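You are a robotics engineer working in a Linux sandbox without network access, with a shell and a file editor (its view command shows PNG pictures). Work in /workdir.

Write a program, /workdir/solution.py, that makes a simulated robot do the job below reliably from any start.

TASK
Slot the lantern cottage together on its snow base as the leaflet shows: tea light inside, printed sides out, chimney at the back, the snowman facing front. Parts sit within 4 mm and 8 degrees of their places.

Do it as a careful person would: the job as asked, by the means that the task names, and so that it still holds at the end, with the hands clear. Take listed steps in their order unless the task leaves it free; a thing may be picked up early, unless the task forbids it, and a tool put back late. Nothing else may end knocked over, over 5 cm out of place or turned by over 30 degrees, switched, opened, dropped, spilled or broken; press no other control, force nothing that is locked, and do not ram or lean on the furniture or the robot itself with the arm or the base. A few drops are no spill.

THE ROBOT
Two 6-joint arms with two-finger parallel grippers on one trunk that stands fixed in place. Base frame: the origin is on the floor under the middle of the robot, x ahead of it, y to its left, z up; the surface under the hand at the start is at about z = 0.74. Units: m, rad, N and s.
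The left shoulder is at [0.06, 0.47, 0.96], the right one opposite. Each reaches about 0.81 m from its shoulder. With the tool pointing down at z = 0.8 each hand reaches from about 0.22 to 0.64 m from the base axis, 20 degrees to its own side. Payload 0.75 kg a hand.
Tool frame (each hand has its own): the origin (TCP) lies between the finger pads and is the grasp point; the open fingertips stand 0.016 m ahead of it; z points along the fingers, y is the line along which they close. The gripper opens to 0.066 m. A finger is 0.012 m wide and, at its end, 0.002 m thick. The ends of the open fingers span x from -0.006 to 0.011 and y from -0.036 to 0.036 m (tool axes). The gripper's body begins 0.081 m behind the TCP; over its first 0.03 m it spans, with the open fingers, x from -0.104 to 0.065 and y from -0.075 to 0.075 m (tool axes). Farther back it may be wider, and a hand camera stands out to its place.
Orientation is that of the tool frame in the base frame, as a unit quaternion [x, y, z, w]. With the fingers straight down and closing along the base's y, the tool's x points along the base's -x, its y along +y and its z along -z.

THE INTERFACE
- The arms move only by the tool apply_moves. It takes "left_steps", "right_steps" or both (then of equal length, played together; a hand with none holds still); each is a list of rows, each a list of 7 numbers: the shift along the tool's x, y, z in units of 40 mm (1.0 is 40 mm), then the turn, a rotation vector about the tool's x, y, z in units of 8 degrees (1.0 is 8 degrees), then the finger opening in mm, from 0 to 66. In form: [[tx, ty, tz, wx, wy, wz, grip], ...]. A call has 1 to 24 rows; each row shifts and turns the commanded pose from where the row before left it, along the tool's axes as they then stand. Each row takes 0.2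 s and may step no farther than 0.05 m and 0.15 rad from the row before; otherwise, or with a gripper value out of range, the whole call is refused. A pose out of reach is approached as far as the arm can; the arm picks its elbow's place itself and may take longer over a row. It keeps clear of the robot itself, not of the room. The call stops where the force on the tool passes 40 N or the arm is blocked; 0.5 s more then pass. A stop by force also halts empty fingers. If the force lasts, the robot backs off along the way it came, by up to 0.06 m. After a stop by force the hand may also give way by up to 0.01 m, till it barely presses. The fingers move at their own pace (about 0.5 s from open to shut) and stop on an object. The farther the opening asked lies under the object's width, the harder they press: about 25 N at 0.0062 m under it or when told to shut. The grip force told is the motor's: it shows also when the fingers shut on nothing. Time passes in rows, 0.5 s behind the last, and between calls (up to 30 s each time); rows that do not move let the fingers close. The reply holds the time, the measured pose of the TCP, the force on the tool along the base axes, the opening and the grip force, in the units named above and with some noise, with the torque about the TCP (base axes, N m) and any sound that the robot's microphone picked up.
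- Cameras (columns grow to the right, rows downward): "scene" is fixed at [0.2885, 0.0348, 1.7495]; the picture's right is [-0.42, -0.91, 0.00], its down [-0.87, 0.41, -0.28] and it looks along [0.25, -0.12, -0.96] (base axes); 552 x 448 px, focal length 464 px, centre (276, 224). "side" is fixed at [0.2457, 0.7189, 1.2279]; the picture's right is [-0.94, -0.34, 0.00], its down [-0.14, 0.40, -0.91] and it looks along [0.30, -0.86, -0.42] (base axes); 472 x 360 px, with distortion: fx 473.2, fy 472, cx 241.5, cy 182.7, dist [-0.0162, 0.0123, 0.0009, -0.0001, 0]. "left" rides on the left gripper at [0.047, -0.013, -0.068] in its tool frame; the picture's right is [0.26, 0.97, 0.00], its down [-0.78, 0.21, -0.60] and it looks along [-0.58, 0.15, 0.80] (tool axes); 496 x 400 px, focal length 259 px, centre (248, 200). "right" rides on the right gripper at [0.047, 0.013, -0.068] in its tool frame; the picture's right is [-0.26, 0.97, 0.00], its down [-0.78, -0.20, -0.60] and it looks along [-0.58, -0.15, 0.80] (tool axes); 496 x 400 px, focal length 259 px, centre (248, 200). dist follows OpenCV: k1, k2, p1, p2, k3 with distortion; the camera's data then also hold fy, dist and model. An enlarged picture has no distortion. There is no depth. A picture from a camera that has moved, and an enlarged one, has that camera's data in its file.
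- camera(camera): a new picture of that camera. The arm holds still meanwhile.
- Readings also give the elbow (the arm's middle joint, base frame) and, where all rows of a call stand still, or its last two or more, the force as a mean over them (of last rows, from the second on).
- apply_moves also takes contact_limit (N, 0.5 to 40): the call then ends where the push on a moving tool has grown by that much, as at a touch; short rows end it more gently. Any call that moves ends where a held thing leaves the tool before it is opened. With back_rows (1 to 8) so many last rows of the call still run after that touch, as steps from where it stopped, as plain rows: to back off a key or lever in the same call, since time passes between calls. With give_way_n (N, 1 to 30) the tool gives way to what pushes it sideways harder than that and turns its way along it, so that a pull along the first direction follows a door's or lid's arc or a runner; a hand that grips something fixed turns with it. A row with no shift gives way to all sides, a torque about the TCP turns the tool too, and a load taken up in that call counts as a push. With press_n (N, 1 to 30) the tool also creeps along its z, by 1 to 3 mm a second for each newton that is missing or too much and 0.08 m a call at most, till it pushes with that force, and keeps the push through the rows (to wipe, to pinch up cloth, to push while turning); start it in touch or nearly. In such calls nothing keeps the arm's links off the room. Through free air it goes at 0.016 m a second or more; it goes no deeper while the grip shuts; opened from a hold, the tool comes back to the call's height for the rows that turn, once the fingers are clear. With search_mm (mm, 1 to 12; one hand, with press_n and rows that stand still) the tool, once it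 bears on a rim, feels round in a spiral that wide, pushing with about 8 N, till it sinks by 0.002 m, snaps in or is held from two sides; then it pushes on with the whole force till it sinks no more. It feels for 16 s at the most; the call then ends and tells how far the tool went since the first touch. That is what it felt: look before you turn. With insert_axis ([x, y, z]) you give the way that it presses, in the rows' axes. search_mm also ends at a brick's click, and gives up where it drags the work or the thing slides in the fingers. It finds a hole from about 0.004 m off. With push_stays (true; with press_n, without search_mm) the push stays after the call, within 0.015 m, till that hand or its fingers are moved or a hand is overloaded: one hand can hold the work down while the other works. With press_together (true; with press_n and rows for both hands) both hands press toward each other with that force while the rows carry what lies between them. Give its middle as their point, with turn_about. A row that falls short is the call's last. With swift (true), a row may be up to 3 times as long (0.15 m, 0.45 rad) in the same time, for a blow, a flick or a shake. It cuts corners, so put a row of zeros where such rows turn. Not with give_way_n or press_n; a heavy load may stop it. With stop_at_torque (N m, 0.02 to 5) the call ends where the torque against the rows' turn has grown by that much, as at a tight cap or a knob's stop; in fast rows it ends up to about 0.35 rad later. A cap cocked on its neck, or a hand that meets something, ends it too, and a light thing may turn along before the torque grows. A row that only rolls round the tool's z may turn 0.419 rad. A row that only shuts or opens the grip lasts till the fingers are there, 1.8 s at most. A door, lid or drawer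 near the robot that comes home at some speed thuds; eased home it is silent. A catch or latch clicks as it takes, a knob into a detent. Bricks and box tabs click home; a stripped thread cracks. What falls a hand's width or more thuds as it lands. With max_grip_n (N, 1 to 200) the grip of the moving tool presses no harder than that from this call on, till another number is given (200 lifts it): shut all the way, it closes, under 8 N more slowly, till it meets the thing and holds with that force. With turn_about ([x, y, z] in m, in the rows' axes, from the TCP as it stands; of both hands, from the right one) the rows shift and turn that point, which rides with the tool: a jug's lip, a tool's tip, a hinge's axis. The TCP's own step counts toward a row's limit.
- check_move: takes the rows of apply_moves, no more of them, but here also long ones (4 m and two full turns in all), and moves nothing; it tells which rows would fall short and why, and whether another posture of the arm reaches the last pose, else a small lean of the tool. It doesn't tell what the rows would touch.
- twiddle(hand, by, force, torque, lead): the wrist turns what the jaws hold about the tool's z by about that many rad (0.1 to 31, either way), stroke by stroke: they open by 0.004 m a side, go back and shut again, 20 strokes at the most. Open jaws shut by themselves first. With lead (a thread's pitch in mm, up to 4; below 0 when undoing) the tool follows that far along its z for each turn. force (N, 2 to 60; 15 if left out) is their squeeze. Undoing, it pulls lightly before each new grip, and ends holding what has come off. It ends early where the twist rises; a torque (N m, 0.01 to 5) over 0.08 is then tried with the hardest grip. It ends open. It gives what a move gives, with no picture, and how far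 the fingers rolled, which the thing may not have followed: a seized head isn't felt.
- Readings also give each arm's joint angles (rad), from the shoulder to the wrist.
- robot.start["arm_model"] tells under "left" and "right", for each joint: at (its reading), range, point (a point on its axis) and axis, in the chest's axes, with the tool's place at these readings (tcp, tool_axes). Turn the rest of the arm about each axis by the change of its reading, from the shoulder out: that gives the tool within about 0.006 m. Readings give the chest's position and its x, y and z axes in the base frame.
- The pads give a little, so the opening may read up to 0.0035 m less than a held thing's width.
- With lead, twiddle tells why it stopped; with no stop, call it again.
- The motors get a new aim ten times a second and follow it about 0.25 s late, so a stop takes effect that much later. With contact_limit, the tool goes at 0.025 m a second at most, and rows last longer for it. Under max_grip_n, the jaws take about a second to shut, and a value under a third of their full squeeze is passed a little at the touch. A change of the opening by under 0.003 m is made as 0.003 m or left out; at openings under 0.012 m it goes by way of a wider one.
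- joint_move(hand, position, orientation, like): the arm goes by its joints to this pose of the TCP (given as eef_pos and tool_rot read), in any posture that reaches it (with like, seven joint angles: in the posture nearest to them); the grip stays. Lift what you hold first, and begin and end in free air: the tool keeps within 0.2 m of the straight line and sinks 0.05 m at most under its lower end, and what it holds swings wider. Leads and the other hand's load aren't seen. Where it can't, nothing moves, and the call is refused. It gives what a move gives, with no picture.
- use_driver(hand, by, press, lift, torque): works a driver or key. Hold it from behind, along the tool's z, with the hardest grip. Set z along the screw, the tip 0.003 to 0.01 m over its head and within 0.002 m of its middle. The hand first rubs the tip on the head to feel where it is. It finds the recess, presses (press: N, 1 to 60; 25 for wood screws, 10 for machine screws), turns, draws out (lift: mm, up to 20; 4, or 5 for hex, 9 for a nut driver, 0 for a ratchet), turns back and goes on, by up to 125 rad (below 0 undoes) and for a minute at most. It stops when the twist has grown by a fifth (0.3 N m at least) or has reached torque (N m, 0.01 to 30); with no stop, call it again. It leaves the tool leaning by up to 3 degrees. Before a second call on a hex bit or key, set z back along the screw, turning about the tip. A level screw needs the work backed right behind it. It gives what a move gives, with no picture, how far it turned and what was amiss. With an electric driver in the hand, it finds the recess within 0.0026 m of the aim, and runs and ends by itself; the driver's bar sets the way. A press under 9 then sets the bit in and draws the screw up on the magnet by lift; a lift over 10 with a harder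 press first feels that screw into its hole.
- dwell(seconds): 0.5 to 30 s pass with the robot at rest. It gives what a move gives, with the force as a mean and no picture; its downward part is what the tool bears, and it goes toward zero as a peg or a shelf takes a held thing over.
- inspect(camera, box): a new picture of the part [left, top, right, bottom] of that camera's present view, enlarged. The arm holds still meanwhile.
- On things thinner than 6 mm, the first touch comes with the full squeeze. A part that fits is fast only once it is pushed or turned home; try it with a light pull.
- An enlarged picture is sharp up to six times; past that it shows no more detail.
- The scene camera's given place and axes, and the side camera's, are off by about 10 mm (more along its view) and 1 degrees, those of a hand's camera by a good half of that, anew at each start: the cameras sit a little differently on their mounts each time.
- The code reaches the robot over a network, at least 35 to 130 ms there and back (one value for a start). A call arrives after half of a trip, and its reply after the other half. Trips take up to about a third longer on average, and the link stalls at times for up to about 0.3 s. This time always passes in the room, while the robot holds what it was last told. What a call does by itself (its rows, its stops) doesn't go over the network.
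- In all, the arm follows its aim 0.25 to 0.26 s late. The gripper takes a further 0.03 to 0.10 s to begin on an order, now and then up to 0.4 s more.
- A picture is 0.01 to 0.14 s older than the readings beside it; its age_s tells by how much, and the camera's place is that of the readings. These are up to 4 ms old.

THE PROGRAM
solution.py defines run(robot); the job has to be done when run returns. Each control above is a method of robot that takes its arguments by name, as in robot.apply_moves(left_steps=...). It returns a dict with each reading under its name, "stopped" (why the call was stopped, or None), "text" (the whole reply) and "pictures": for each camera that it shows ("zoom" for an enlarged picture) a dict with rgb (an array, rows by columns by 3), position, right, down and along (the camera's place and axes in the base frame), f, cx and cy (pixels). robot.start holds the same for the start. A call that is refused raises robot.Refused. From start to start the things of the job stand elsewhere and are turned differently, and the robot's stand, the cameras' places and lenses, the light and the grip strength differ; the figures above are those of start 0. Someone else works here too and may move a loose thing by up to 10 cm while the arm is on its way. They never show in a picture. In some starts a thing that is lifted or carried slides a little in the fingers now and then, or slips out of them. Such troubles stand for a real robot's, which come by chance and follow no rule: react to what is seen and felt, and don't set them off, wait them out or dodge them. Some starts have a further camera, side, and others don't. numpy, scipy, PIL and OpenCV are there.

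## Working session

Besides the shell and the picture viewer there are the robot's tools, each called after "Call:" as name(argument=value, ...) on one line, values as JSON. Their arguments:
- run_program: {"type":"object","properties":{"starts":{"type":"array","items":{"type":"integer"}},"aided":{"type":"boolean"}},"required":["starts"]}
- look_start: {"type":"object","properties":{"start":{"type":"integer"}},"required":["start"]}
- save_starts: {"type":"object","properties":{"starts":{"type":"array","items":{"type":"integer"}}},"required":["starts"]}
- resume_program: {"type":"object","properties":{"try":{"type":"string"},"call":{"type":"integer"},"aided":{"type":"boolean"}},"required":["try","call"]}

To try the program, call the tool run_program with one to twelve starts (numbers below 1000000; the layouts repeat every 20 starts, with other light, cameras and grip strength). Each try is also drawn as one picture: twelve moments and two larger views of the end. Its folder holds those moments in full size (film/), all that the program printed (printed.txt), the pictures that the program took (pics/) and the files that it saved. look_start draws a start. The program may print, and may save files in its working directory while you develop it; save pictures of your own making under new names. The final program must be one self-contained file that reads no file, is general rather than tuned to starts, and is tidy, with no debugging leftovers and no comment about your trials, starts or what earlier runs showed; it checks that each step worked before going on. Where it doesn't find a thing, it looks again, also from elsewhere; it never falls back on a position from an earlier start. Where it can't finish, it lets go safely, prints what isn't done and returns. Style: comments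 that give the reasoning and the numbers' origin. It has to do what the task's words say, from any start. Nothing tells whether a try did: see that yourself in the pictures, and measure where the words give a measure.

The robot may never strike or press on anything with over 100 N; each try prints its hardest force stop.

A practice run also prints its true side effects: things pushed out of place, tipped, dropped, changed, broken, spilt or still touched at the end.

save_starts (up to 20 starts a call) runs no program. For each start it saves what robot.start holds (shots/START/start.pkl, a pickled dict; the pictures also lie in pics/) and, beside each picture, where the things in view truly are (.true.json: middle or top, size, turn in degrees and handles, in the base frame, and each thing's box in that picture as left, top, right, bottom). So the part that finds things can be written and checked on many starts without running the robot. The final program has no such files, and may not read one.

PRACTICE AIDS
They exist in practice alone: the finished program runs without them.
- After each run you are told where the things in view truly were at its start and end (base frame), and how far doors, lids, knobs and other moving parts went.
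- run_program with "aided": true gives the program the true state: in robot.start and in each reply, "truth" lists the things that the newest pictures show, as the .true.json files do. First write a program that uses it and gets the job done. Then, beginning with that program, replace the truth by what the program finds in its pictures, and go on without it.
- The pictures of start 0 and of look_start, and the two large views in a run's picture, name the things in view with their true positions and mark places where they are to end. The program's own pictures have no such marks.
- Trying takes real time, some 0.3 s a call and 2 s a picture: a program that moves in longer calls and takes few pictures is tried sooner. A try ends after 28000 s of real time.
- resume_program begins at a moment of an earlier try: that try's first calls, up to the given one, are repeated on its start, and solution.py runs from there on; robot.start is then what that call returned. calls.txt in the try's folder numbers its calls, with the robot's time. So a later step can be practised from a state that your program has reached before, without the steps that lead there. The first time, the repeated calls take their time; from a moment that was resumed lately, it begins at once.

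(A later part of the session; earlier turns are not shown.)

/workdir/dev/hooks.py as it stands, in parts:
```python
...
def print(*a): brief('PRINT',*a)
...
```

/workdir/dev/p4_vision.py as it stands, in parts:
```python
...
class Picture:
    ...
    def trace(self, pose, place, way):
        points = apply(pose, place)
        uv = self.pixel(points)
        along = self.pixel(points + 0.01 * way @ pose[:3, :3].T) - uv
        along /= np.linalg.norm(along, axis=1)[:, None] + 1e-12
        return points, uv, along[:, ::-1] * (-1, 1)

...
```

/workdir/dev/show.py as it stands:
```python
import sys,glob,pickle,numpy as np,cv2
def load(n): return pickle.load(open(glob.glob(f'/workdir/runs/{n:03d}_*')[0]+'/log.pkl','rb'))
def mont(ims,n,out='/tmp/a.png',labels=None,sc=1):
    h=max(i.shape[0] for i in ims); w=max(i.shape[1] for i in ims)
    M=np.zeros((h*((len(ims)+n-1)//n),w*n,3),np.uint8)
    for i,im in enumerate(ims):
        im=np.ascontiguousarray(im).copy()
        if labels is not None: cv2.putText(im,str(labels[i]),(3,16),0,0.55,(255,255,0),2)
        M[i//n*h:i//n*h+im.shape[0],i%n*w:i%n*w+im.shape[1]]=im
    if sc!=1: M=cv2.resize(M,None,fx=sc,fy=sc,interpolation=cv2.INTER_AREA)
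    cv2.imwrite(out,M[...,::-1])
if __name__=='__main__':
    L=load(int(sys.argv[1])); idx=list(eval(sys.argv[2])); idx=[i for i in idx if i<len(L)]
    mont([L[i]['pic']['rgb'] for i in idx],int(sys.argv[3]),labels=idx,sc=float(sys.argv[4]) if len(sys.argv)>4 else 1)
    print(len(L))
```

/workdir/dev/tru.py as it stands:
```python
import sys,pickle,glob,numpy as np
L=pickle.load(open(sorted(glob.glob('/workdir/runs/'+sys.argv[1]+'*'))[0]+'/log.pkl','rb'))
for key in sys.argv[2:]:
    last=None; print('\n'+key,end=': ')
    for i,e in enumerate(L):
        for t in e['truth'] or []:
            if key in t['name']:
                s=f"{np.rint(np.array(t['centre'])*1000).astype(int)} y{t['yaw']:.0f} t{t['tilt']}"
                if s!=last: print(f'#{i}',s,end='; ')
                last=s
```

View /workdir/runs/032_start42/film.png

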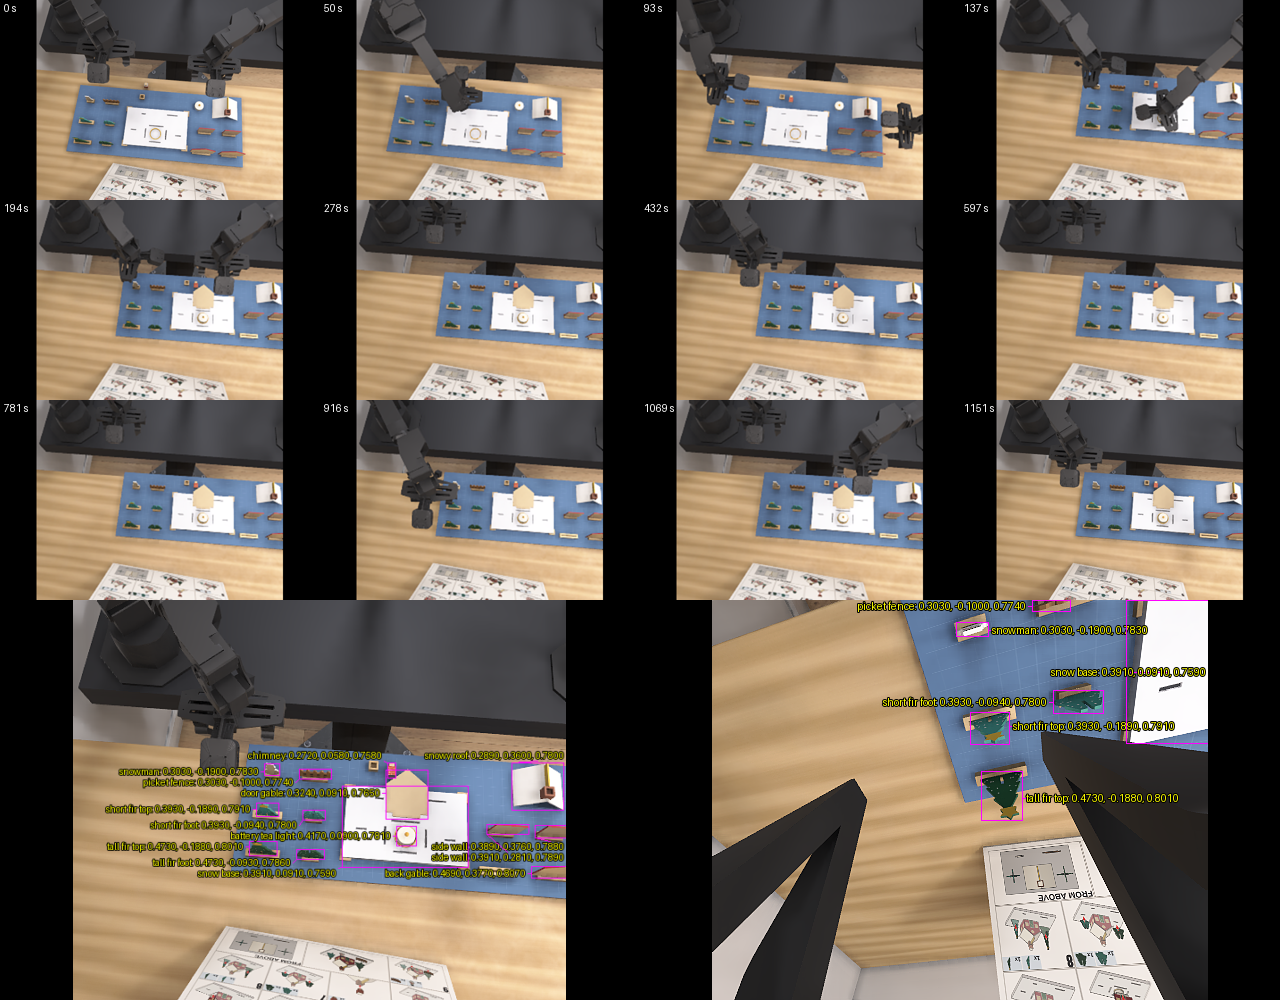

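```bash
cd /workdir; cat dev/ov.py | head -30; python3 dev/ov.py runs/032_start42 "[24,25,26,27]" 2 1.4; python3 dev/tru.py runs/032_start42 "door gable" 2>&1 | head -40
```

```text
import sys,glob,pickle; sys.path.insert(0,'/workdir/dev')
from show import mont
d=sorted(glob.glob('/workdir/runs/'+sys.argv[1]+'*'))[0]; L=pickle.load(open(d+'/log.pkl','rb')); idx=[i for i in eval(sys.argv[2]) if i<len(L)]
raw=len(sys.argv)>5
mont([L[i]['pic']['rgb'] if raw else L[i]['overlay'] for i in idx],int(sys.argv[3]),labels=idx,sc=float(sys.argv[4]) if len(sys.argv)>4 else 1)
Traceback (most recent call last):
  File "/workdir/dev/tru.py", line 2, in <module>
    L=pickle.load(open(sorted(glob.glob('/workdir/runs/'+sys.argv[1]+'*'))[0]+'/log.pkl','rb'))
                       ~~~~~~~~~~~~~~~~~~~~~~~~~~~~~~~~~~~~~~~~~~~~~~~~~~~^^^
IndexError: list index out of rangeTraceback (most recent call last):
  File "/workdir/dev/ov.py", line 3, in <module>
    d=sorted(glob.glob('/workdir/runs/'+sys.argv[1]+'*'))[0]; L=pickle.load(open(d+'/log.pkl','rb')); idx=[i for i in eval(sys.argv[2]) if i<len(L)]
      ~~~~~~~~~~~~~~~~~~~~~~~~~~~~~~~~~~~~~~~~~~~~~~~~~~~^^^
IndexError: list index out of range
```

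```bash
cd /workdir; python3 dev/ov.py 032_start42 "[24,25,26,27]" 2 1.4; cat dev/tru.py; python3 dev/tru.py 032_start42 "door gable" 2>&1 | head -40
```

```text
import sys,pickle,glob,numpy as np
L=pickle.load(open(sorted(glob.glob('/workdir/runs/'+sys.argv[1]+'*'))[0]+'/log.pkl','rb'))
for key in sys.argv[2:]:
    last=None; print('\n'+key,end=': ')
    for i,e in enumerate(L):
        for t in e['truth'] or []:
            if key in t['name']:
                s=f"{np.rint(np.array(t['centre'])*1000).astype(int)} y{t['yaw']:.0f} t{t['tilt']}"
                if s!=last: print(f'#{i}',s,end='; ')
                last=s

door gable: #0 [550  90 807] y-90 t0; #16 [470 272 807] y-90 t0; #24 [467 272 834] y-90 t0; #25 [388  90 834] y-90 t0; #26 [385  93 822] y-90 t0; #27 [324  91 765] y-90 t90; 
```

View /tmp/a.png

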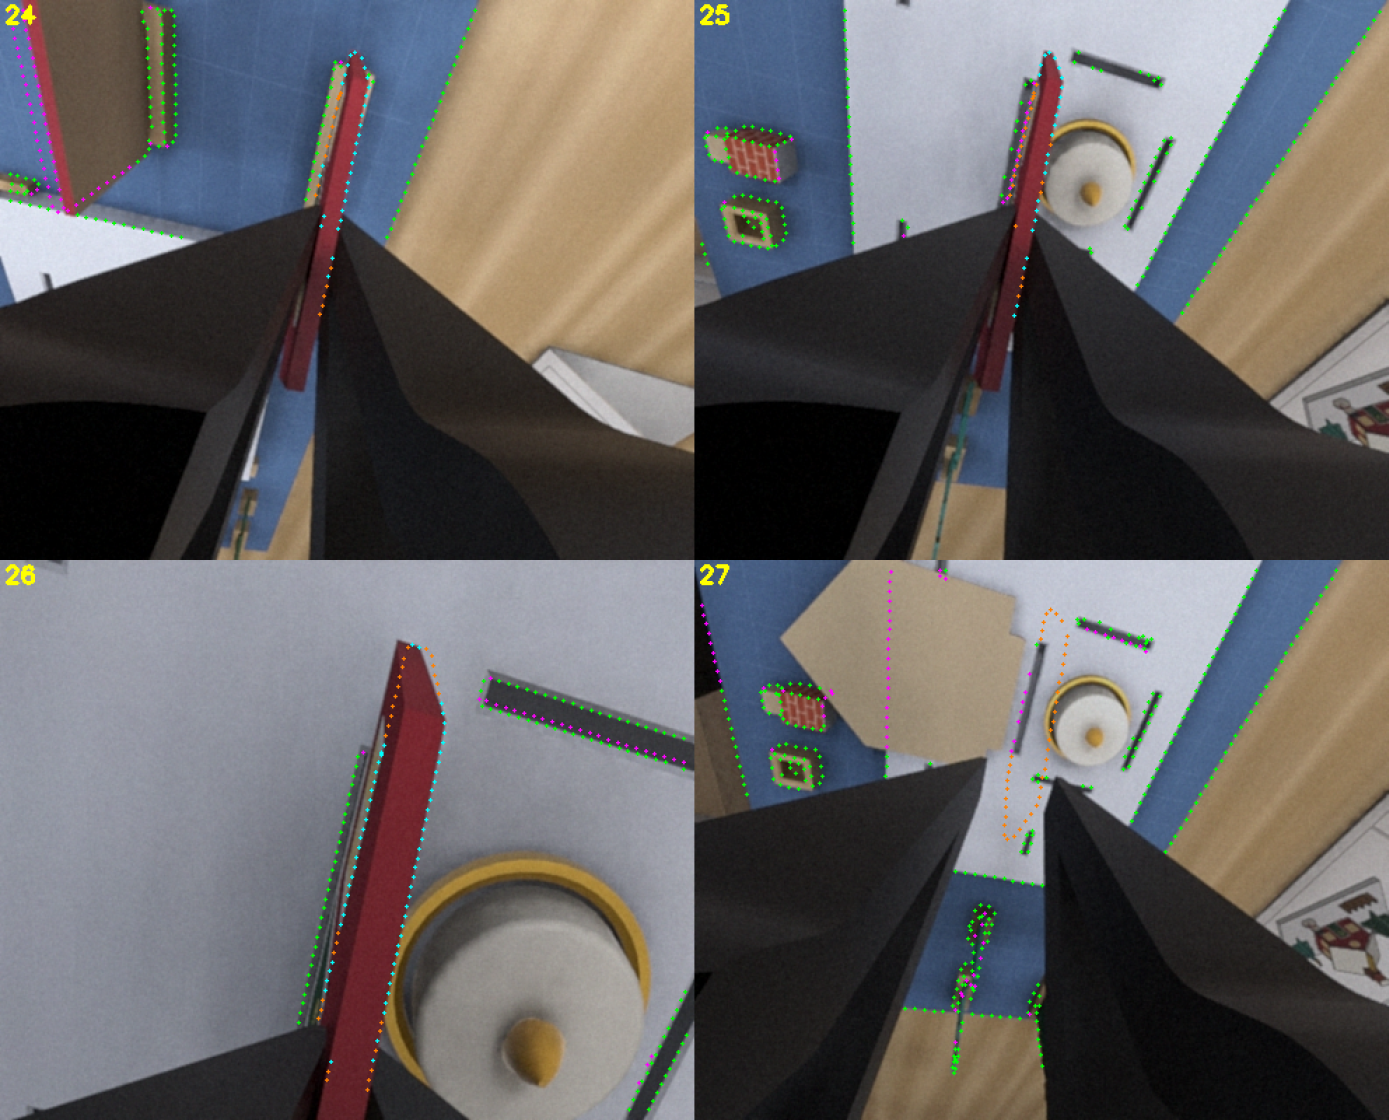

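```bash
cd /workdir; grep -n "" runs/032_start53/trace.txt | sed -n '/grasp.*door gable/,/find TROUBLE/p' | grep -v "search\|travel" | head -120 | cut -c1-190; python3 dev/tru.py 032_start53 "door gable" "side wall" 2>&1 | cut -c1-1500
```

```text
41:grasp c51 t94 door gable lean 0
43:  #14 c53 l z1.0 ok 0.93/201 dh [-0.3  0.9  1.4  0.2 -0.2 -0.1] | door gable 0.89/33 [ 0.1 -0.   0.   0.   0.1 -0.2]
44:  settle c55 True [ 0.9 -0.4  0.6]
45:  set_grip c56 l 0 -> 1.9
46:  #15 c58 l z1.0 ok 0.87/208 dh [-0.   0.1  0.2  0.1 -0.   0.1] | door gable 0.78/29 [ 0.5  0.2 -0.1  0.1 -0.3  0. ]
47:seat c58 t105 door gable [-6.4  0.2 14.5]
49:  #16 c60 l z1.0 ok 0.86/183 dh [ 1.   0.4 -1.2 -0.1  0.1  0.1] | door gable 0.78/29 [-0.  -0.1  0.1 -0.1  0.   0. ]
50:  #17 c62 l z2.5 ok 0.73/109 dh [-0.2  0.7  1.4  0.1 -0.   0. ] | door gable 0.67/58 [ 0.4 -0.4 -0.1 -0.5 -0.2  0.1]
51:  settle c65 True [1.4 0.  1.5] [-0.4 -1.4 -0.4] [-0.1  0.2 -0.9]
52:  sink c66 9.0 -> [-5.5 -0.3 13.2] F [-6.5  7.5  5.1]
53:  sink c67 3.0 -> [-4.4 -0.6 12. ] F [-5.   5.9  2.3]
54:  sink c68 3.0 -> [-5.5  0.1  5.2] F [-5.6  7.1  3. ]
55:let_go c69 t121 err [-0.9  0.2  0.2  0.   0.  -0. ]
56:  set_grip c71 l 15 -> 14.9
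57:  #18 c73 l z1.0 ok 0.83/227 dh [ 0.3 -0.2 -0.8 -0.1 -0.1 -0. ] | door gable 1.00/21 [-0.1  0.  -0.   0.  -0.4 -0.1]
58:  sits c73 door gable True [ 0.8 -0.1  0.  -0.   0.4  0.1]
59:grasp c73 t125 back gable lean 0
61:  #19 c76 l z1.0 ok 0.87/216 dh [ 1.3 -2.7  0.9 -1.8  0.3 -0.5] | back gable 0.94/58 [ 0.1  0.2  0.  -0.1  0.8  0.1]
62:  settle c80 False [-0.8 -0.8 -2.8] [ 1.7 -0.2  2.8] [ 2.3 -0.3  1. ]
63:  set_grip c81 l 0 -> 1.9
64:  #20 c83 l z1.0 ok 0.82/226 dh [ 0.2 -0.3  0.  -0.3  0.2 -0.1] | back gable 0.94/48 [ 0.2  0.8  0.5  0.3 -0.2  0. ]
65:seat c83 t144 back gable [56.8  0.3 14.5]
67:  #21 c86 l z1.0 ok 0.75/166 dh [-0.9  2.5 -1.3 -0.6 -0.2  0.4] | back gable 0.85/40 [-0.1 -0.1  0.  -0.1  0.  -0. ]
68:  #22 c88 l z2.5 ok 0.69/123 dh [ 0.3 -0.1 -0.2  0.   0.1 -0. ] | back gable 0.98/128 [ 0.1 -0.1  0.1 -0.1 -0.  -0. ]
69:  settle c94 False [ 2.5 -1.1  1. ] [ 0.6 -0.9  0.7] [-0.6 -1.   0.7] [-1.3  0.5  0.7] [-0.1  0.5 -1.9] [ 0.5  0.4 -2. ]
70:  sink c95 9.0 -> [56.8  0.5  9.7] F [-8.8  8.4 -0.5]
71:  sink c96 5.6 -> [57.1  0.7  6.2] F [-7.3  5.8  2.8]
72:let_go c97 t165 err [ 0.9 -0.6 -0.7 -0.2  0.1  0.3]
73:  set_grip c99 l 15 -> 14.9
74:  #23 c101 l z1.0 ok 0.89/209 dh [-0.1  0.2  0.5  0.   0.  -0.1] | back gable 0.97/58 [-0.1 -0.   0.  -0.1  0.5 -0.1]
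75:  sits c101 back gable True [ 0.3  0.2 -0.1 -0.1  0.5  0.1]
76:grasp c101 t169 right wall lean 0
78:  #24 c103 l z1.0 ok 0.89/282 dh [ 1.3 -1.9  0.9  0.1  0.   0.1] | right wall 0.85/46 [ 0.3  0.   0.  -0.   0.5 -0.1]
79:  settle c105 True [ 1.2 -1.   0.5]
80:  set_grip c106 l 0 -> 1.8
81:  #25 c108 l z1.0 ok 0.87/172 dh [-0.6 -0.7 -0.1 -0.1 -0.  -0. ] | right wall 0.93/43 [ 0.6  0.8  0.2 -0.  -0.5  0.2]
82:seat c108 t182 right wall [ 25.5 -40.2  14.5]
85:  #26 c111 l z1.0 ok 0.92/332 dh [ 1.3 -0.4 -1.3  0.1 -0.4 -0.2] | right wall 0.76/35 [ 0.2 -0.3  0.2 -0.4 -0.1  0. ]
86:  #27 c113 l z2.5 ok 0.77/130 dh [ 0.1  0.3  0.2  0.  -0.   0.1] | right wall 0.68/72 [ 0.2 -0.2  0.  -0.2 -0.2 -0. ]
87:  settle c115 True [ 0.3 -2.6  2.3] [ 0.3  0.1 -1.2]
88:  sink c116 9.0 -> [ 26.5 -41.8  14. ] F [-9.   9.9  5.2]
89:  sink c117 3.0 -> [ 26.7 -41.9  13.9] F [-7.4  9.4  9.6]
90:  #28 c119 l z2.5 FAIL 0.23/35 dh [0. 0. 0. 0. 0. 0.]
91:*** regfail 28
92:  #29 c120 l z1.0 ok 0.56/164 dh [-0.  -0.5 -0.6  0.1 -0.1 -0. ] | right wall 0.57/27 [ 0.  -0.5  0.1 -0.5 -0.   0. ]
93:  settle c123 True [ 3.1  1.7 -1. ] [ 0.4  1.3 -1. ] [ 1.   0.7 -1.3]
94:  sink c124 9.0 -> [ 25.4 -42.1  14.7] F [-9.4 10.4  7.7]
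95:  sink c125 3.0 -> [ 26.  -42.7  14.6] F [-8.7  7.4 11.3]
96:  #30 c127 l z2.5 FAIL 0.02/3 dh [0. 0. 0. 0. 0. 0.]
97:*** regfail 30
98:  #31 c128 l z1.0 ok 0.56/158 dh [-0.2 -0.2 -0.2  0.  -0.1 -0. ] | right wall 0.70/32 [ 0.   0.4 -0.3  0.4 -0.  -0. ]
99:  settle c133 True [ 3.   1.6 -0.9] [0.8 1.6 0.3] [2.  1.  0.3] [0.  1.4 0.6] [ 0.1  0.9 -1.3]
100:  sink c134 9.0 -> [ 24.4 -41.6  14.5] F [-10.1   7.4   6.5]
101:  sink c135 3.0 -> [ 24.6 -42.2  14.5] F [-9.4  9.9  8.9]
102:  #32 c137 l z2.5 FAIL 0.28/27 dh [0. 0. 0. 0. 0. 0.]
103:*** regfail 32
104:  #33 c138 l z1.0 ok 0.65/157 dh [ 0.2 -0.  -0.2 -0.1 -0.1 -0. ] | right wall 0.71/32 [-0.  -0.2  0.2 -0.2  0.   0. ]
105:  settle c144 False [2.3 2.1 0.5] [ 1.3  1.3 -1.1] [-2.4 -0.4 -3.2] [-1.2 -3.6  2.3] [ 0.3 -1.8  1.5] [-0.6 -2.   0.5]
106:  sink c145 9.0 -> [ 27.8 -39.7  12.7] F [-8.3 10.   4.5]
107:  sink c146 3.0 -> [ 27.7 -39.9  12.6] F [-2.9  3.6  7.5]
108:  #34 c148 l z2.5 ok 0.89/144 dh [ 0.2 -0.   0.4 -0.   0.1  0. ] | right wall 0.63/66 [ 0.1  0.2 -0.1  0.2 -0.1 -0. ]
109:  settle c153 True [ 1.9 -1.8  0.6] [-1.2  0.6  0.8] [-1.5 -0.5 -0.6] [ 1.9  0.5 -1.7] [ 0.5 -0.7  0.5]
110:  sink c154 9.0 -> [ 25.6 -39.5  11.3] F [-7.7 10.1  2.7]
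111:  sink c155 3.0 -> [ 26.7 -39.1   8.7] F [-8.2  9.9  4.9]
112:let_go c156 t247 err [-1.6 -0.5 -1.  -0.4 -0.2  0.2]
113:  set_grip c158 l 15 -> 14.9
114:  #35 c160 l z1.0 ok 0.64/196 dh [ 0.  -0.2 -0.   0.  -0.  -0. ] | right wall 0.90/36 [ 0.1 -0.2  0.1  0.2 -0.3 -0.1]
115:  sits c160 right wall True [-0.1  0.2 -0.  -0.3 -0.2  0.1]
116:grasp c160 t251 left wall lean 0
118:*** PRINT left wall: the left hand didn't get there
119:recover c161 t258 left wall lost=False
120:grasp c163 t260 left wall lean 0
122:  #36 c166 l z1.0 ok 0.84/325 dh [ 0.  -1.3 -0.9  0.4  0.2  0. ] | left wall 0.85/45 [-0.2 -0.1  0.   0.  -0.1  0.1]
123:  set_grip c168 l 0 -> 1.9
124:  #37 c170 l z1.0 ok 0.83/231 dh [-0.2 -0.1 -0.1  0.1 -0.1  0.1] | left wall 0.89/40 [ 0.8 -0.   1.6 -0.3 -0.5  0. ]
125:seat c170 t275 left wall [25.3 40.6 14.5]
127:  #38 c172 l z1.0 ok 0.89/317 dh [ 2.2  1.2  1.4 -0.1 -0.3  0.1] | left wall 0.73/33 [ 0.  -0.3 -4.1 -0.5 -0.1  0.1]
128:  #39 c174 l z2.5 ok 0.68/77 dh [ 0.3  0.6 -0.4 -0.   0.   0.1] | left wall 0.62/70 [ 0.2  0.2 -0.6  0.3 -0.2 -0. ]
129:  settle c179 True [ 2.4 -1.9  1.7] [-0.9 -0.2  0.4] [ 0.5  0.9 -1.9] [-1.9  0.3 -1.7] [ 1.  -0.7  0.5]
130:  sink c180 9.0 -> [26.5 40.5 14.3] F [-7.1  7.3 10. ]
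131:  #40 c182 l z2.5 FAIL 0.35/42 dh [0. 0. 0. 0. 0. 0.]
132:*** regfail 40
133:  #41 c183 l z1.0 ok 0.71/144 dh [-0.2 -0.4  0.3 -0.  -0.  -0.1] | left wall 0.60/27 [-0.  -0.7  0.1 -0.8  0.   0. ]
134:  settle c189 False [ 2.  -1.9  1.1] [ 1.3 -0.3 -0.5] [-1.8  0.7 -0.7] [-2.4  2.  -1.9] [ 0.4 -1.8  0.6] [ 1.  -1.6  0.2]
135:  sink c190 9.0 -> [25.  41.7 14.3] F [-8.8  7.7  8.7]
136:  sink c191 3.0 -> [25.7 40.3 13.9] F [-9.2  8.2 12.3]
137:  #42 c193 l z2.5 ok 0.61/69 dh [-0.1  0.1  0.3  0.  -0.  -0. ] | left wall 0.59/66 [-0.1 -0.2  0.1 -0.3  0.1 -0. ]
138:  settle c195 True [ 3.3 -2.4 -0.2] [-0.2 -0.6  0.6]
139:  sink c196 9.0 -> [27.2 38.8 13.8] F [-10.5   8.8  12.5]
140:  sink c197 3.0 -> [27.  38.2 13.1] F [-12.3   8.4  12.7]
141:  #43 c199 l z2.5 ok 0.55/81 dh [-1.4  0.3 -0.3 -0.  -0.1  0. ] | left wall 0.57/62 [ 0.2 -0.2 -0.4 -0.1 -0.2  0. ]
142:  #44 c201 l z2.5 ok 0.70/106 dh [-2.5 -0.4  0.   0.1  0.2  0. ] | left wall 0.64/74 [-0.1 -0.   0.1 -0.   0.1 -0. ]
143:  settle c205 True [ 1.  -1.2 -1.3] [ 0.8 -1.1 -0.5] [ 1.1 -1.1 -0.3] [-0.2  0.8 -1.3]
144:  sink c206 9.0 -> [23.  39.9 10.1] F [-5.2  4.9  1.1]
145:  sink c207 6.1 -> [23.3 39.5  5.7] F [-7.9  8.7  5.9]
146:let_go c207 t326 err [-0.7  1.6 -0.1 -0.4 -1.  -0.1]
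147:  set_grip c209 l 15 -> 14.9
148:  #45 c211 l z1.0 ok 0.71/251 dh [-1.  -0.4  0.  -0.1  0.3  0.4] | left wall 0.28/12 [-0.3  0.6 -0.1 -1.1 -1.2  1.1]
149:grasp c211 t330 left wall lean 2
151:  #46 c213 l z1.0 ok 0.68/217 dh [-0.8  0.1 -0.  -0.2  0.1  0.2] | left wall 0.41/21 [ 0.1  0.   0.   0.  -2.5 -0.1]
152:*** grasp TROUBLE the left wall isn't where it was
153:*** PRINT left wall: the left wall isn't where it was
154:recover c213 t332 left wall lost=True
155:find c215 t336 left wall
157:  #47 c218 l z1.0 ok 0.78/346 dh [-0.8  1.4 -0.7  0.1 -0.3 -0.5]
160:  #49 c220 l z1.0 ok 0.83/335 dh [ 0.4  0.3  0.2  0.1 -0.   0. ]
163:  #51 c222 l z1.0 ok 0.81/282 dh [ 0.1 -0.3  0.7 -0.2 -0.   0. ]
166:  #53 c224 l z1.0 ok 0.76/311 dh [ 0.2  0.   0.   0.  -0.1 -0.1]
169:  #55 c226 l z1.0 ok 0.92/227 dh [ 1.  -0.3 -0.1  0.  -0.1 -0.1]
172:  #57 c228 l z1.0 ok 0.89/181 dh [-0.3  0.1  0.4 -0.1 -0.   0.1]
175:  #59 c230 l z1.0 ok 0.85/234 dh [-0.5 -0.4  0.4  0.   0.   0. ]
178:  #61 c232 r z1.0 ok 0.91/242 dh [ 0.9  2.  -0.1 -0.2  0.1 -0.1]
181:  #63 c234 r z1.0 ok 0.92/198 dh [ 0.7  0.5 -0.6  0.1 -0.   0. ]
184:  #65 c236 r z1.0 ok 0.87/279 dh [ 0.2  0.1  0.6  0.2  0.  -0.1]
186:*** find TROUBLE the left wall is nowhere to be seen

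door gable: #0 [600 140 807] y-90 t0; #7 [489 273 807] y-91 t0; #15 [485 275 832] y-91 t1; #16 [398  94 831] y-91 t0; #17 [400  96 821] y-91 t0; #18 [395  95 809] y-91 t5; #28 [399  95 809] y-91 t0; #32 [397  97 810] y-91 t3; #33 [397  97 810] y-91 t4; #34 [395  95 809] y-91 t5; #35 [399  95 809] y-91 t0; #39 [395  95 809] y-91 t5; #45 [399  95 809] y-91 t0; 
side wall: #0 [520 245 788] y-90 t0; #0 [520 150 788] y-90 t0; #1 [520 245 788] y-90 t0; #1 [520 150 788] y-90 t0; #2 [520 245 788] y-90 t0; #2 [520 150 788] y-90 t0; #3 [520 245 788] y-90 t0; #3 [520 150 788] y-90 t0; #4 [520 245 788] y-90 t0; #4 [520 150 788] y-90 t0; #5 [520 245 788] y-90 t0; #5 [520 150 788] y-90 t0; #6 [520 245 788] y-90 t0; #6 [520 150 788] y-90 t0; #7 [410 379 789] y-91 t2; #7 [409 284 788] y-91 t0; #8 [410 379 789] y-91 t2; #8 [409 284 788] y-91 t0; #9 [410 379 789] y-91 t2; #9 [409 284 788] y-91 t0; #10 [411 379 788] y-91 t0; #10 [409 284 788] y-91 t0; #11 [411 379 788] y-91 t0; #11 [409 284 788] y-91 t0; #12 [411 379 788] y-91 t0; #12 [409 284 788] y-91 t0; #13 [411 379 788] y-91 t0; #13 [409 284 788] y-91 t0; #14 [411 379 788] y-91 t0; #14 [409 284 788] y-91 t0; #15 [411 379 788] y-91 t0; #15 [409 284 788] y-91 t0; #16 [411 379 788] y-91 t0; #16 [409 284 788] y-91 t0; #17 [411 379 788] y-91 t0; #17 [409 284 788] y-91 t0; #18 [411 379 788] y-91 t0; #18 [409 284 788] y-91 t0; #19 [411 379 788] y-91 t0; #19 [409 284 788] y-91 t0; #20 [411 379 788] y-91 t0; #20 [409 284 788] y-91 t0; #21 [411 379 788] y-91 t0; #21 [409 284 788] y-91 t0; #22 [411 379 788] y-91 t0; #22 [409 284 788] y-91 t0; #23 [411 379 788] y-91 t0; #23 [409 284 788] y-91 t0; #24 [411 379 788] y-91 t0; #24 [409 284 788] y-91 t0; #25 [411 379 788] y-91 t0; #25 [406 287 815] y-91 t1; #26 [411 379 788] y-91 t0; #26 [426  53 863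] y-2 t1; #27 [411 379 788] y-91 t0; #27 [431  56 803] y-1 t1;
```

```bash
cd /workdir; python3 dev/ov.py 032_start53 "[26,27,28,29,35,38,39,45,46]" 3 1.0
```

```text
(no output)
```

View /tmp/a.png

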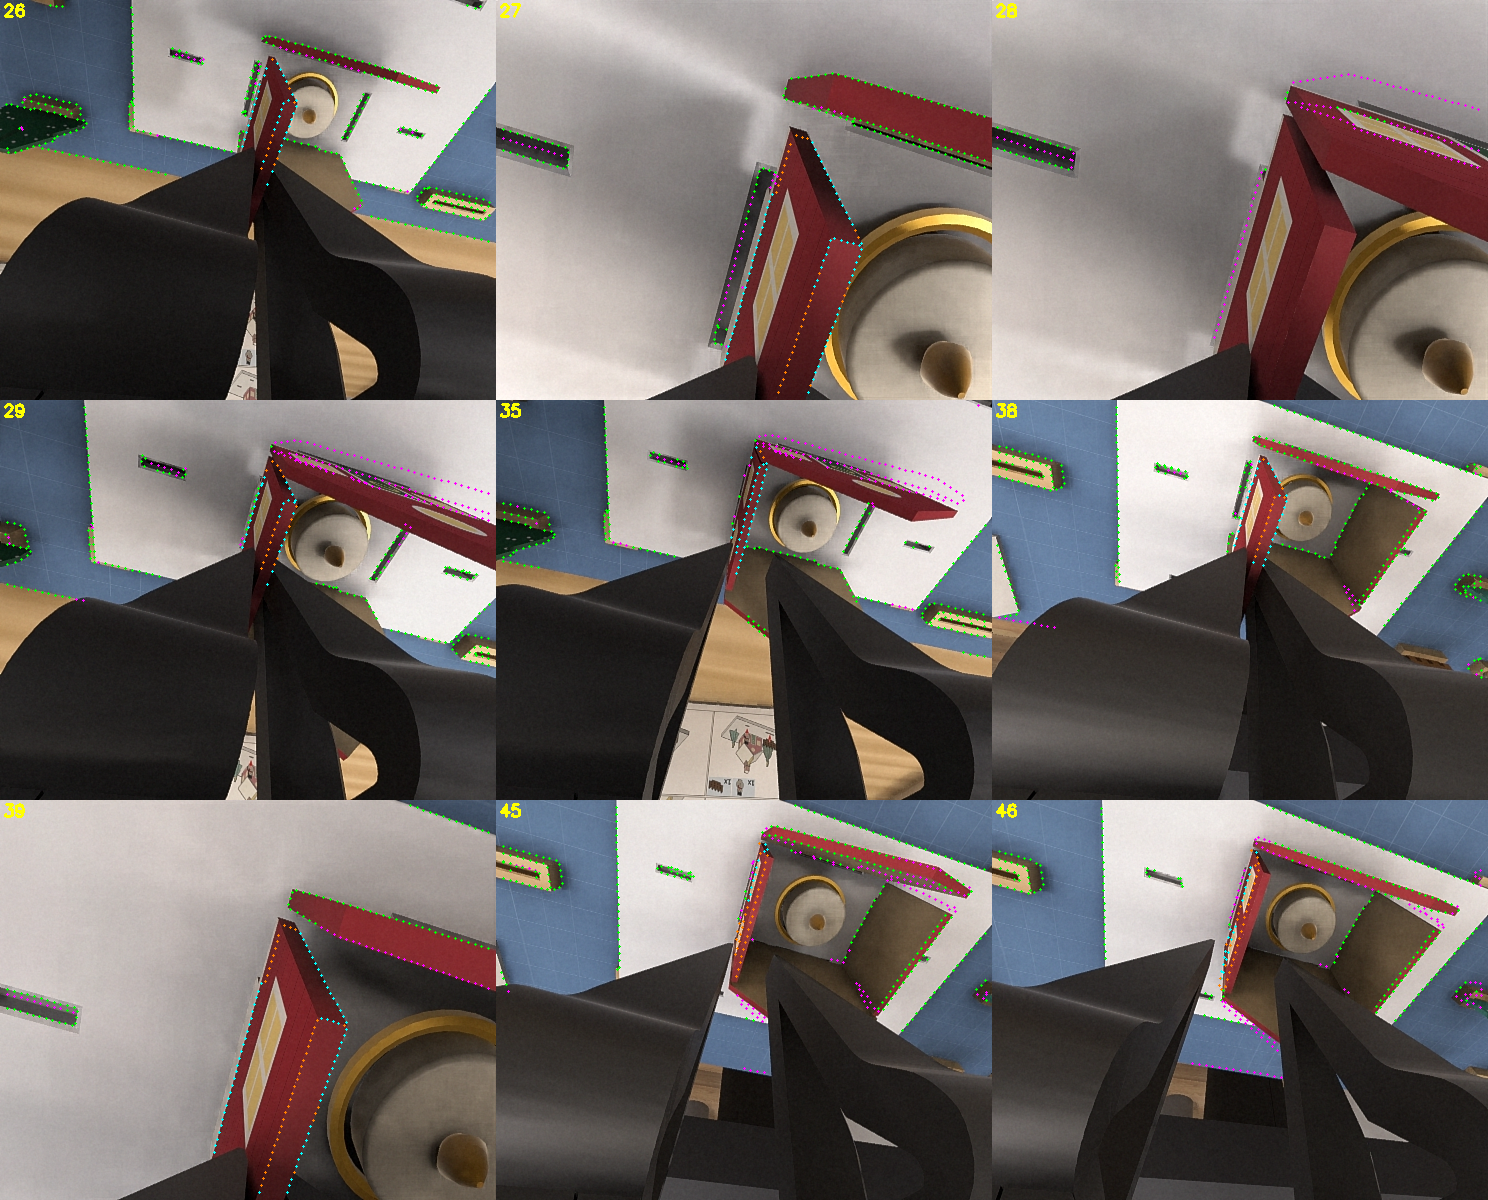

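```bash
cd /workdir; cut -c1-170 runs/032_start58/trace.txt | head -24; echo; grep -v "^  #\|sink\|settle\|set_grip\|travel" runs/032_start56/trace.txt | cut -c1-170 | head -40; grep search runs/032_start56/trace.txt | head; python3 - <<'E'
import json,glob
for s in (16,18):
    f=sorted(glob.glob(f'/workdir/shots/{s}/pics/*scene*.true.json'))[0]
    t=json.load(open(f))
    t=t if isinstance(t,list) else t.get('things',t)
    for x in t:
        if any(k in x['name'] for k in ('roof','chim','tea','base')): print(s,{k:v for k,v in x.items() if k not in('box',)})
E
```

```text
  locate_board c0 [510. -25. 750.   0.   0.   0.]
  travel c1 l to [-167.  200.  250.] err [-0.2  0.   2.2 -0.4 -0.2 -0.1] t4
  set_grip c2 l 66 -> 66.0
  set_grip c4 l 36 -> 36.0
  set_grip c6 l 12 -> 11.9
  calibrate c7 True [ 40.2 -11.1 -57.8]
  #0 c8 l z1.0 ok 0.79/148 dh [12.4 17.9 -2.3  0.1  1.6  3.2]
  #1 c8 search roof True [-101.7  269.9   33.2] [0.0, 0.0, 1.0] 0
  #2 c8 search tea light True [-110.6  170.9   16.5] [0.0, 0.0, 1.0] -1
  travel c9 r to [-177.  -90.  250.] err [-1.1 -1.5 -0.1  0.   0.1  0. ] t18
  set_grip c10 r 66 -> 66.0
  set_grip c12 r 36 -> 36.0
  set_grip c14 r 12 -> 11.9
  calibrate c15 True [ 40.2  10.9 -70.9]
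  #3 c16 r z1.0 ok 0.86/244 dh [ 0.3 -0.6  2.6  0.2 -1.6  2. ]
  #4 c17 search chimney False [-135.  -80.    5.] [0.0, 0.0, 1.0] 0
find c17 t22 chimney
  travel c18 r to [-177.  -80.  250.] err [ 0.2  0.1  0.3 -0.  -0.1 -0.2] t32
  #5 c19 r z1.0 ok 0.81/340 dh [ 1.3 -0.   0.2  0.1 -0.2  0.1]
  #6 c20 search chimney False [-135.  -80.    5.] [0.0, 0.0, 1.0] 0
  travel c21 r to [-192. -150.  250.] err [-0.6  1.2  5.1  0.3 -0.2  0.1] t39
  #7 c22 r z1.0 ok 0.90/344 dh [-2.4 -0.7 -0.1 -0.  -0.   0.1]
  #8 c23 search chimney True [-171.4  -84.5   -3.5] [-0.97, 0.2, -0.17] -15
*** PRINT chimney: no hand can put it on the board

  locate_board c0 [465. -80. 750.   0.   0.   0.]
  calibrate c7 True [ 44.4 -14.4 -69.3]
  calibrate c15 True [ 40.8  18.1 -65.4]
slide c17 t24 [397.7  93.1 749.1  -0.   -0.    0.7]
  slide c32 board [398.2  88.3 751.7   0.1  -0.3   0.3]
grasp c32 t61 tea light lean 0
seat c38 t82 tea light [24.7  0.4 14.5]
let_go c45 t93 err [-1.1  0.  -0.9 -0.2 -0.4 -0.2]
  sits c49 tea light True [-0.6 -0.  -0.1 -0.1 -0.5 -0.1]
grasp c49 t97 door gable lean 0
seat c55 t108 door gable [-6.3  0.3 14.5]
let_go c64 t122 err [-0.3  0.8 -0.7 -0.1 -0.4 -0. ]
  sits c68 door gable True [ 1.   0.4  0.1 -0.1  0.9 -0.2]
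grasp c68 t126 back gable lean 0
seat c77 t143 back gable [56.8  0.3 14.5]
let_go c88 t162 err [ 0.1 -0.4 -0.9 -0.2  0.   0.1]
  sits c92 back gable True [-1.   0.3  0.1 -0.2 -0.9  0. ]
grasp c92 t167 right wall lean 0
seat c98 t179 right wall [ 25.3 -40.3  14.5]
*** regfail 29
let_go c142 t242 err [-0.8 -1.1 -0.8 -0.1 -0.1 -0.2]
  sits c146 right wall True [ 0.1  0.3 -0.  -0.2  0.1 -0.3]
grasp c146 t246 left wall lean 0
seat c152 t258 left wall [25.4 40.5 14.5]
*** regfail 37
let_go c162 t275 err [-0.7  0.4 -1.4 -0.4 -0.8 -0.5]
  sits c166 left wall True [ 0.2 -0.1  0.  -0.1  0.6 -0.1]
review c166 t279 
  sits c169 door gable False [ 3.9 -0.   0.1 -0.1  4.2 -0.3]
  sits c169 back gable False [-4.7  0.3  0.1 -0.2 -4.9 -0.1]
  sits c169 right wall True [-0.2 -0.1  0.  -0.6  0.3 -0.4]
  sits c169 left wall True [-0.2 -0.5 -1.4  1.1 -0.1 -0.2]
  sits c172 door gable False [ 4.  -0.  -0.  -0.   4.1 -0.4]
  sits c172 back gable False [-4.8  0.5  0.  -0.3 -4.9 -0. ]
  review c172 False
grasp c172 t289 door gable lean 4
let_go c178 t303 err [ 0.4 -0.1 -0.1  0.1 -0.   0. ]
  sits c182 door gable True [ 0.5  0.2 -0.  -0.2  0.4 -0.1]
grasp c182 t307 back gable lean 5
let_go c187 t318 err [ 0.7  0.1 -0.3  0.   0.2  0. ]
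  #1 c8 search roof True [-153.6   56.6   33.4] [0.01, 0.0, 1.0] 163
  #2 c8 search tea light True [-104.4  164.8   16.5] [-0.0, 0.0, 1.0] -1
  #4 c17 search chimney True [-124.7  -69.1   18. ] [0.01, 0.0, 1.0] 0
16 {'name': 'battery tea light', 'centre': [0.365, 0.075, 0.767], 'size': [0.036, 0.036, 0.034], 'yaw': 90.0, 'tilt': 0, 'foot_top_z': [0.75, 0.784]}
16 {'name': 'snowy roof', 'centre': [0.317, -0.034, 0.78], 'size': [0.1, 0.08, 0.06], 'yaw': 73.0, 'tilt': 0, 'foot_top_z': [0.75, 0.81]}
16 {'name': 'chimney', 'centre': [0.345, -0.16, 0.768], 'size': [0.016, 0.016, 0.029], 'yaw': -90.0, 'tilt': 0, 'foot_top_z': [0.754, 0.783]}
16 {'name': 'snow base', 'centre': [0.47, -0.09, 0.759], 'size': [0.244, 0.15, 0.018], 'yaw': -90.0, 'tilt': 0, 'foot_top_z': [0.75, 0.768]}
18 {'name': 'battery tea light', 'centre': [0.409, 0.131, 0.767], 'size': [0.036, 0.036, 0.034], 'yaw': -119.0, 'tilt': 0, 'foot_top_z': [0.75, 0.784]}
18 {'name': 'snowy roof', 'centre': [0.42, 0.23, 0.78], 'size': [0.1, 0.08, 0.06], 'yaw': -90.0, 'tilt': 0, 'foot_top_z': [0.75, 0.81]}
18 {'name': 'chimney', 'centre': [0.348, -0.126, 0.752], 'size': [0.016, 0.016, 0.029], 'yaw': -14.0, 'tilt': 108, 'foot_top_z': [0.74, 0.764]}
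18 {'name': 'snow base', 'centre': [0.52, -0.04, 0.759], 'size': [0.244, 0.15, 0.018], 'yaw': -90.0, 'tilt': 0, 'foot_top_z': [0.75, 0.768]}
```

```bash
cd /workdir; ls runs | grep -v mock | tr '\n' ' '; ls shots; grep -h "^let_go" runs/03[012]*/trace.txt | wc -l; cat dev/seats.py
```

```text
002_start1 003_start0 004_start0 005_start0 006_start1 007_start1 008_start1 009_start1 010_start2 011_start0 011_start1 012_start1 013_start1 014_start1 015_start1 016_start1 017_start1 018_start1 019_start1 020_start1 021_start11 021_start16 021_start17 021_start18 021_start2 021_start7 022_start13 022_start2 023_start13 023_start2 024_start13 024_start2 025_start13 025_start2 026_start13 026_start2 027_start0 027_start11 027_start18 027_start2 028_start13 029_start20 029_start21 029_start27 029_start30 029_start38 029_start39 030_start20 030_start21 030_start27 031_start12 031_start21 031_start3 031_start30 031_start4 031_start9 032_start14 032_start15 032_start19 032_start42 032_start5 032_start51 032_start53 032_start56 032_start57 032_start58 032_start6 032_start8 0
1
10
11
12
13
14
15
16
17
18
19
2
3
4
5
6
7
8
9
234
import re,sys,glob,numpy as np
np.set_printoptions(precision=1,suppress=True,linewidth=200)
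V=lambda s:[np.array(x.split(),float) for x in re.findall(r'\[([-\d. e+]+)\]',s)]
for f in sorted(glob.glob('/workdir/runs/'+sys.argv[1]+'*/trace.txt')):
    cur=None; out=[]
    for l in open(f):
        if l.startswith('seat'):
            name=re.match(r'seat c\d+ t\d+ ([a-z ]+) ',l)[1]; cur=dict(name=name,place=V(l)[0],tries=[]); out.append(cur)
        elif l.startswith(('let_go','grasp','recover')): cur=None
        elif cur and l.startswith('  settle'): cur['tries'].append(dict(n=len(V(l)),miss=V(l)[-1],s=[]))
        elif cur and l.startswith(('  sink','  dip')) and cur['tries']: cur['tries'][-1]['s'].append(V(l)[0])
    print(f.split('/')[-2],' '.join(f"{c['name'].replace(' fir ','')[:6].replace(' ','')}:"+''.join(str(t['n']) for t in c['tries']) for c in out))
    if len(sys.argv)>2:
        for c in out:
            if re.search(sys.argv[2],c['name']):
                for t in c['tries'][:4]: print('    ',c['name'][:5],'at',-t['miss'],'->',*[s-[*c['place'][:2],0] for s in t['s']])
```

```bash
cd /workdir; python3 dev/seats.py "03[12]"; cat > dev/depths.py <<'E'
import re,sys,glob,numpy as np,collections
np.set_printoptions(precision=1,suppress=True,linewidth=220)
V=lambda s:[np.array(x.split(),float) for x in re.findall(r'\[([-\d. e+]+)\]',s)]
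ok=collections.defaultdict(list); bad=collections.defaultdict(list)
for f in sorted(glob.glob('/workdir/runs/'+sys.argv[1]+'*/trace.txt')):
    name=None; last=None
    for l in open(f):
        if l.startswith('seat'): name=re.match(r'seat c\d+ t\d+ ([a-z ]+) ',l)[1]; last=None
        elif l.startswith(('grasp','recover')): name=None
        elif name and l.startswith(('  sink','  dip')): last=V(l)[0][2]
        elif name and l.startswith('  #') and last is not None: bad[name].append(last); last=None
        elif name and l.startswith('let_go'):
            if last is not None: ok[name].append(last)
            name=None
for n in ok: print(n,'ok',np.sort(ok[n]),'\n      stalls',np.sort(bad[n]))
E
python3 dev/depths.py "03[12]"
```

```text
031_start12 teali:2 doorg:2 backg:3 right:2 leftw:2 roof:2 chimne:3 tallfo:4 shortf:1 tallto:32 shortt:22 snowma:2 fence:23
031_start21 teali:1 doorg:2 backg:2 right:32 leftw:3 roof:1 chimne:2 tallfo:3 shortf:1 tallto:32 shortt:33 snowma:3 fence:2
031_start3 teali:1 doorg:3 backg:3 right:23 leftw:2 roof:3 chimne:3 tallfo:2 shortf:2 tallto:42 shortt:12 snowma:2 fence:2
031_start30 teali:22222 doorg:3 backg:2 right:1 leftw:4 roof:3 chimne:5 tallfo:2 shortf:5 tallto:33 shortt:21 snowma:2 fence:4
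031_start4 teali:2 doorg:6 backg:2 right:2 leftw:1 roof:2 chimne:4 tallfo:3 shortf:4 tallto:323 shortt:33 snowma:2 fence:4
031_start9 teali:2 doorg:4 backg:2 right:41 leftw:2 roof:3 chimne:3 tallfo:2 shortf:3 tallto:21 shortt:44 snowma:2 fence:2
032_start14 teali:2 doorg:2 backg:3 right:11 leftw:2 roof:3 chimne:1 tallfo:4 shortf:2 tallto:32 shortt:23 snowma:3 fence:32
032_start15 teali:4 doorg:2 backg:1 right:3 right:1 leftw:2 roof:2 chimne:2 tallfo:1 shortf:3 tallto:52 shortt:22 snowma:4 fence:32
032_start19 teali:2 doorg:3 backg:2322 right:2 leftw:2 roof:6 chimne:2 tallfo:2 shortf:1 tallto:23 shortt:42 snowma:2 fence:2
032_start42 teali:3 doorg:3
032_start5 teali:1 doorg:2 backg:3 right:2 leftw:3 roof:2 chimne:4222 tallfo:2 shortf:3 tallto:12 shortt:23 snowma:1 fence:3
032_start51 teali:2 doorg:2 backg:2 right:3 leftw:2 roof:1 chimne:1 tallfo:2 shortf:1 tallto:42 shortt:13 snowma:2 fence:3
032_start53 teali:1 doorg:3 backg:6 right:23565 leftw:5624
032_start56 teali:2 doorg:2 backg:3 right:64425 leftw:3
032_start57 teali:3 doorg:5 backg:2 right:42 leftw:2 roof:1 chimne:2 tallfo:2 shortf:2 tallto:32 shortt:24 snowma:1 fence:2
032_start58 
032_start6 teali:3 doorg:3 backg:5 right:2 leftw:3 roof:23 chimne:3 tallfo:3 shortf:1 tallto:23 shortt:12 snowma:2 fence:3
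032_start8 teali:1 doorg:2 backg:2 right:25235222 right:3 leftw:1 roof:2 chimne:4 tallfo:2 shortf:2 tallto:23 shortt:23 snowma:2 fence:2
tea light ok [14.1 14.3 14.5 14.6 14.7 14.7 14.9 15.  15.  15.  15.1 15.2 15.3 15.4 15.5 16.1 16.3] 
      stalls [17.7 17.9 18.1 19. ]
door gable ok [ 5.   5.1  5.2  5.3  5.5  5.6  5.6  5.7  5.7  5.9  6.4  6.5  6.5  6.5  7.1  8.4 10.2] 
      stalls []
back gable ok [3.7 5.7 5.7 5.8 5.8 6.  6.2 6.2 6.2 6.3 6.5 6.6 6.9 6.9 7.  8.6] 
      stalls [14.1 14.7 15. ]
right wall ok [5.6 5.6 5.8 6.3 6.4 6.4 6.5 6.5 6.6 6.6 6.6 6.7 6.9 7.3 8.7 9.2] 
      stalls [12.2 12.2 12.3 12.4 12.5 12.5 12.6 12.6 12.8 12.9 13.  13.8 13.9 13.9 14.  14.  14.2 14.5 14.6 14.6 14.6]
left wall ok [4.8 5.  5.2 5.3 5.6 5.7 6.1 6.2 6.2 6.4 6.4 6.5 6.6 6.8 6.9 7. ] 
      stalls [13.1 13.9 14.3]
roof ok [ 98.9  99.2  99.3  99.5  99.5  99.6  99.6  99.7  99.8 100.1 100.2 100.2 100.6 100.6] 
      stalls [113.6]
chimney ok [120.7 121.5 121.8 122.7 123.5 123.8 124.5 124.7 124.8 124.9 125.  125.1 125.2 125.8] 
      stalls [131.  134.7 135.7]
tall fir foot ok [3.9 3.9 5.  5.1 5.5 5.7 5.8 5.8 6.1 6.2 6.2 6.3 8.7 9.7] 
      stalls []
short fir foot ok [5.6 5.7 5.9 5.9 6.  6.1 6.3 6.5 6.5 6.6 6.6 6.8 6.8 7.1] 
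      stalls []
tall fir top ok [13.1 13.3 13.9 14.2 14.3 14.4 14.6 14.8 14.8 14.9 15.  15.1 15.5 16.2] 
      stalls [39.3 45.5 46.2 46.3 46.7 46.8 46.8 47.  47.  47.1 47.3 47.5 48.2 48.4 48.5]
short fir top ok [12.8 13.3 13.6 14.1 14.2 14.5 14.6 14.7 15.  15.  15.1 15.4 15.5 15.5] 
      stalls [39.8 40.4 40.8 41.  42.  42.2 42.4 42.5 42.6 42.6 42.9 42.9 43.  43.3]
snowman ok [5.9 6.3 6.4 6.7 6.8 6.8 7.1 7.1 7.5 7.7 7.9 7.9 8.  8.8] 
      stalls []
fence ok [4.  5.3 5.9 6.  6.1 6.1 6.2 6.2 6.3 6.3 6.4 6.4 6.5 6.5] 
      stalls [10.7 12.  12.9]
```

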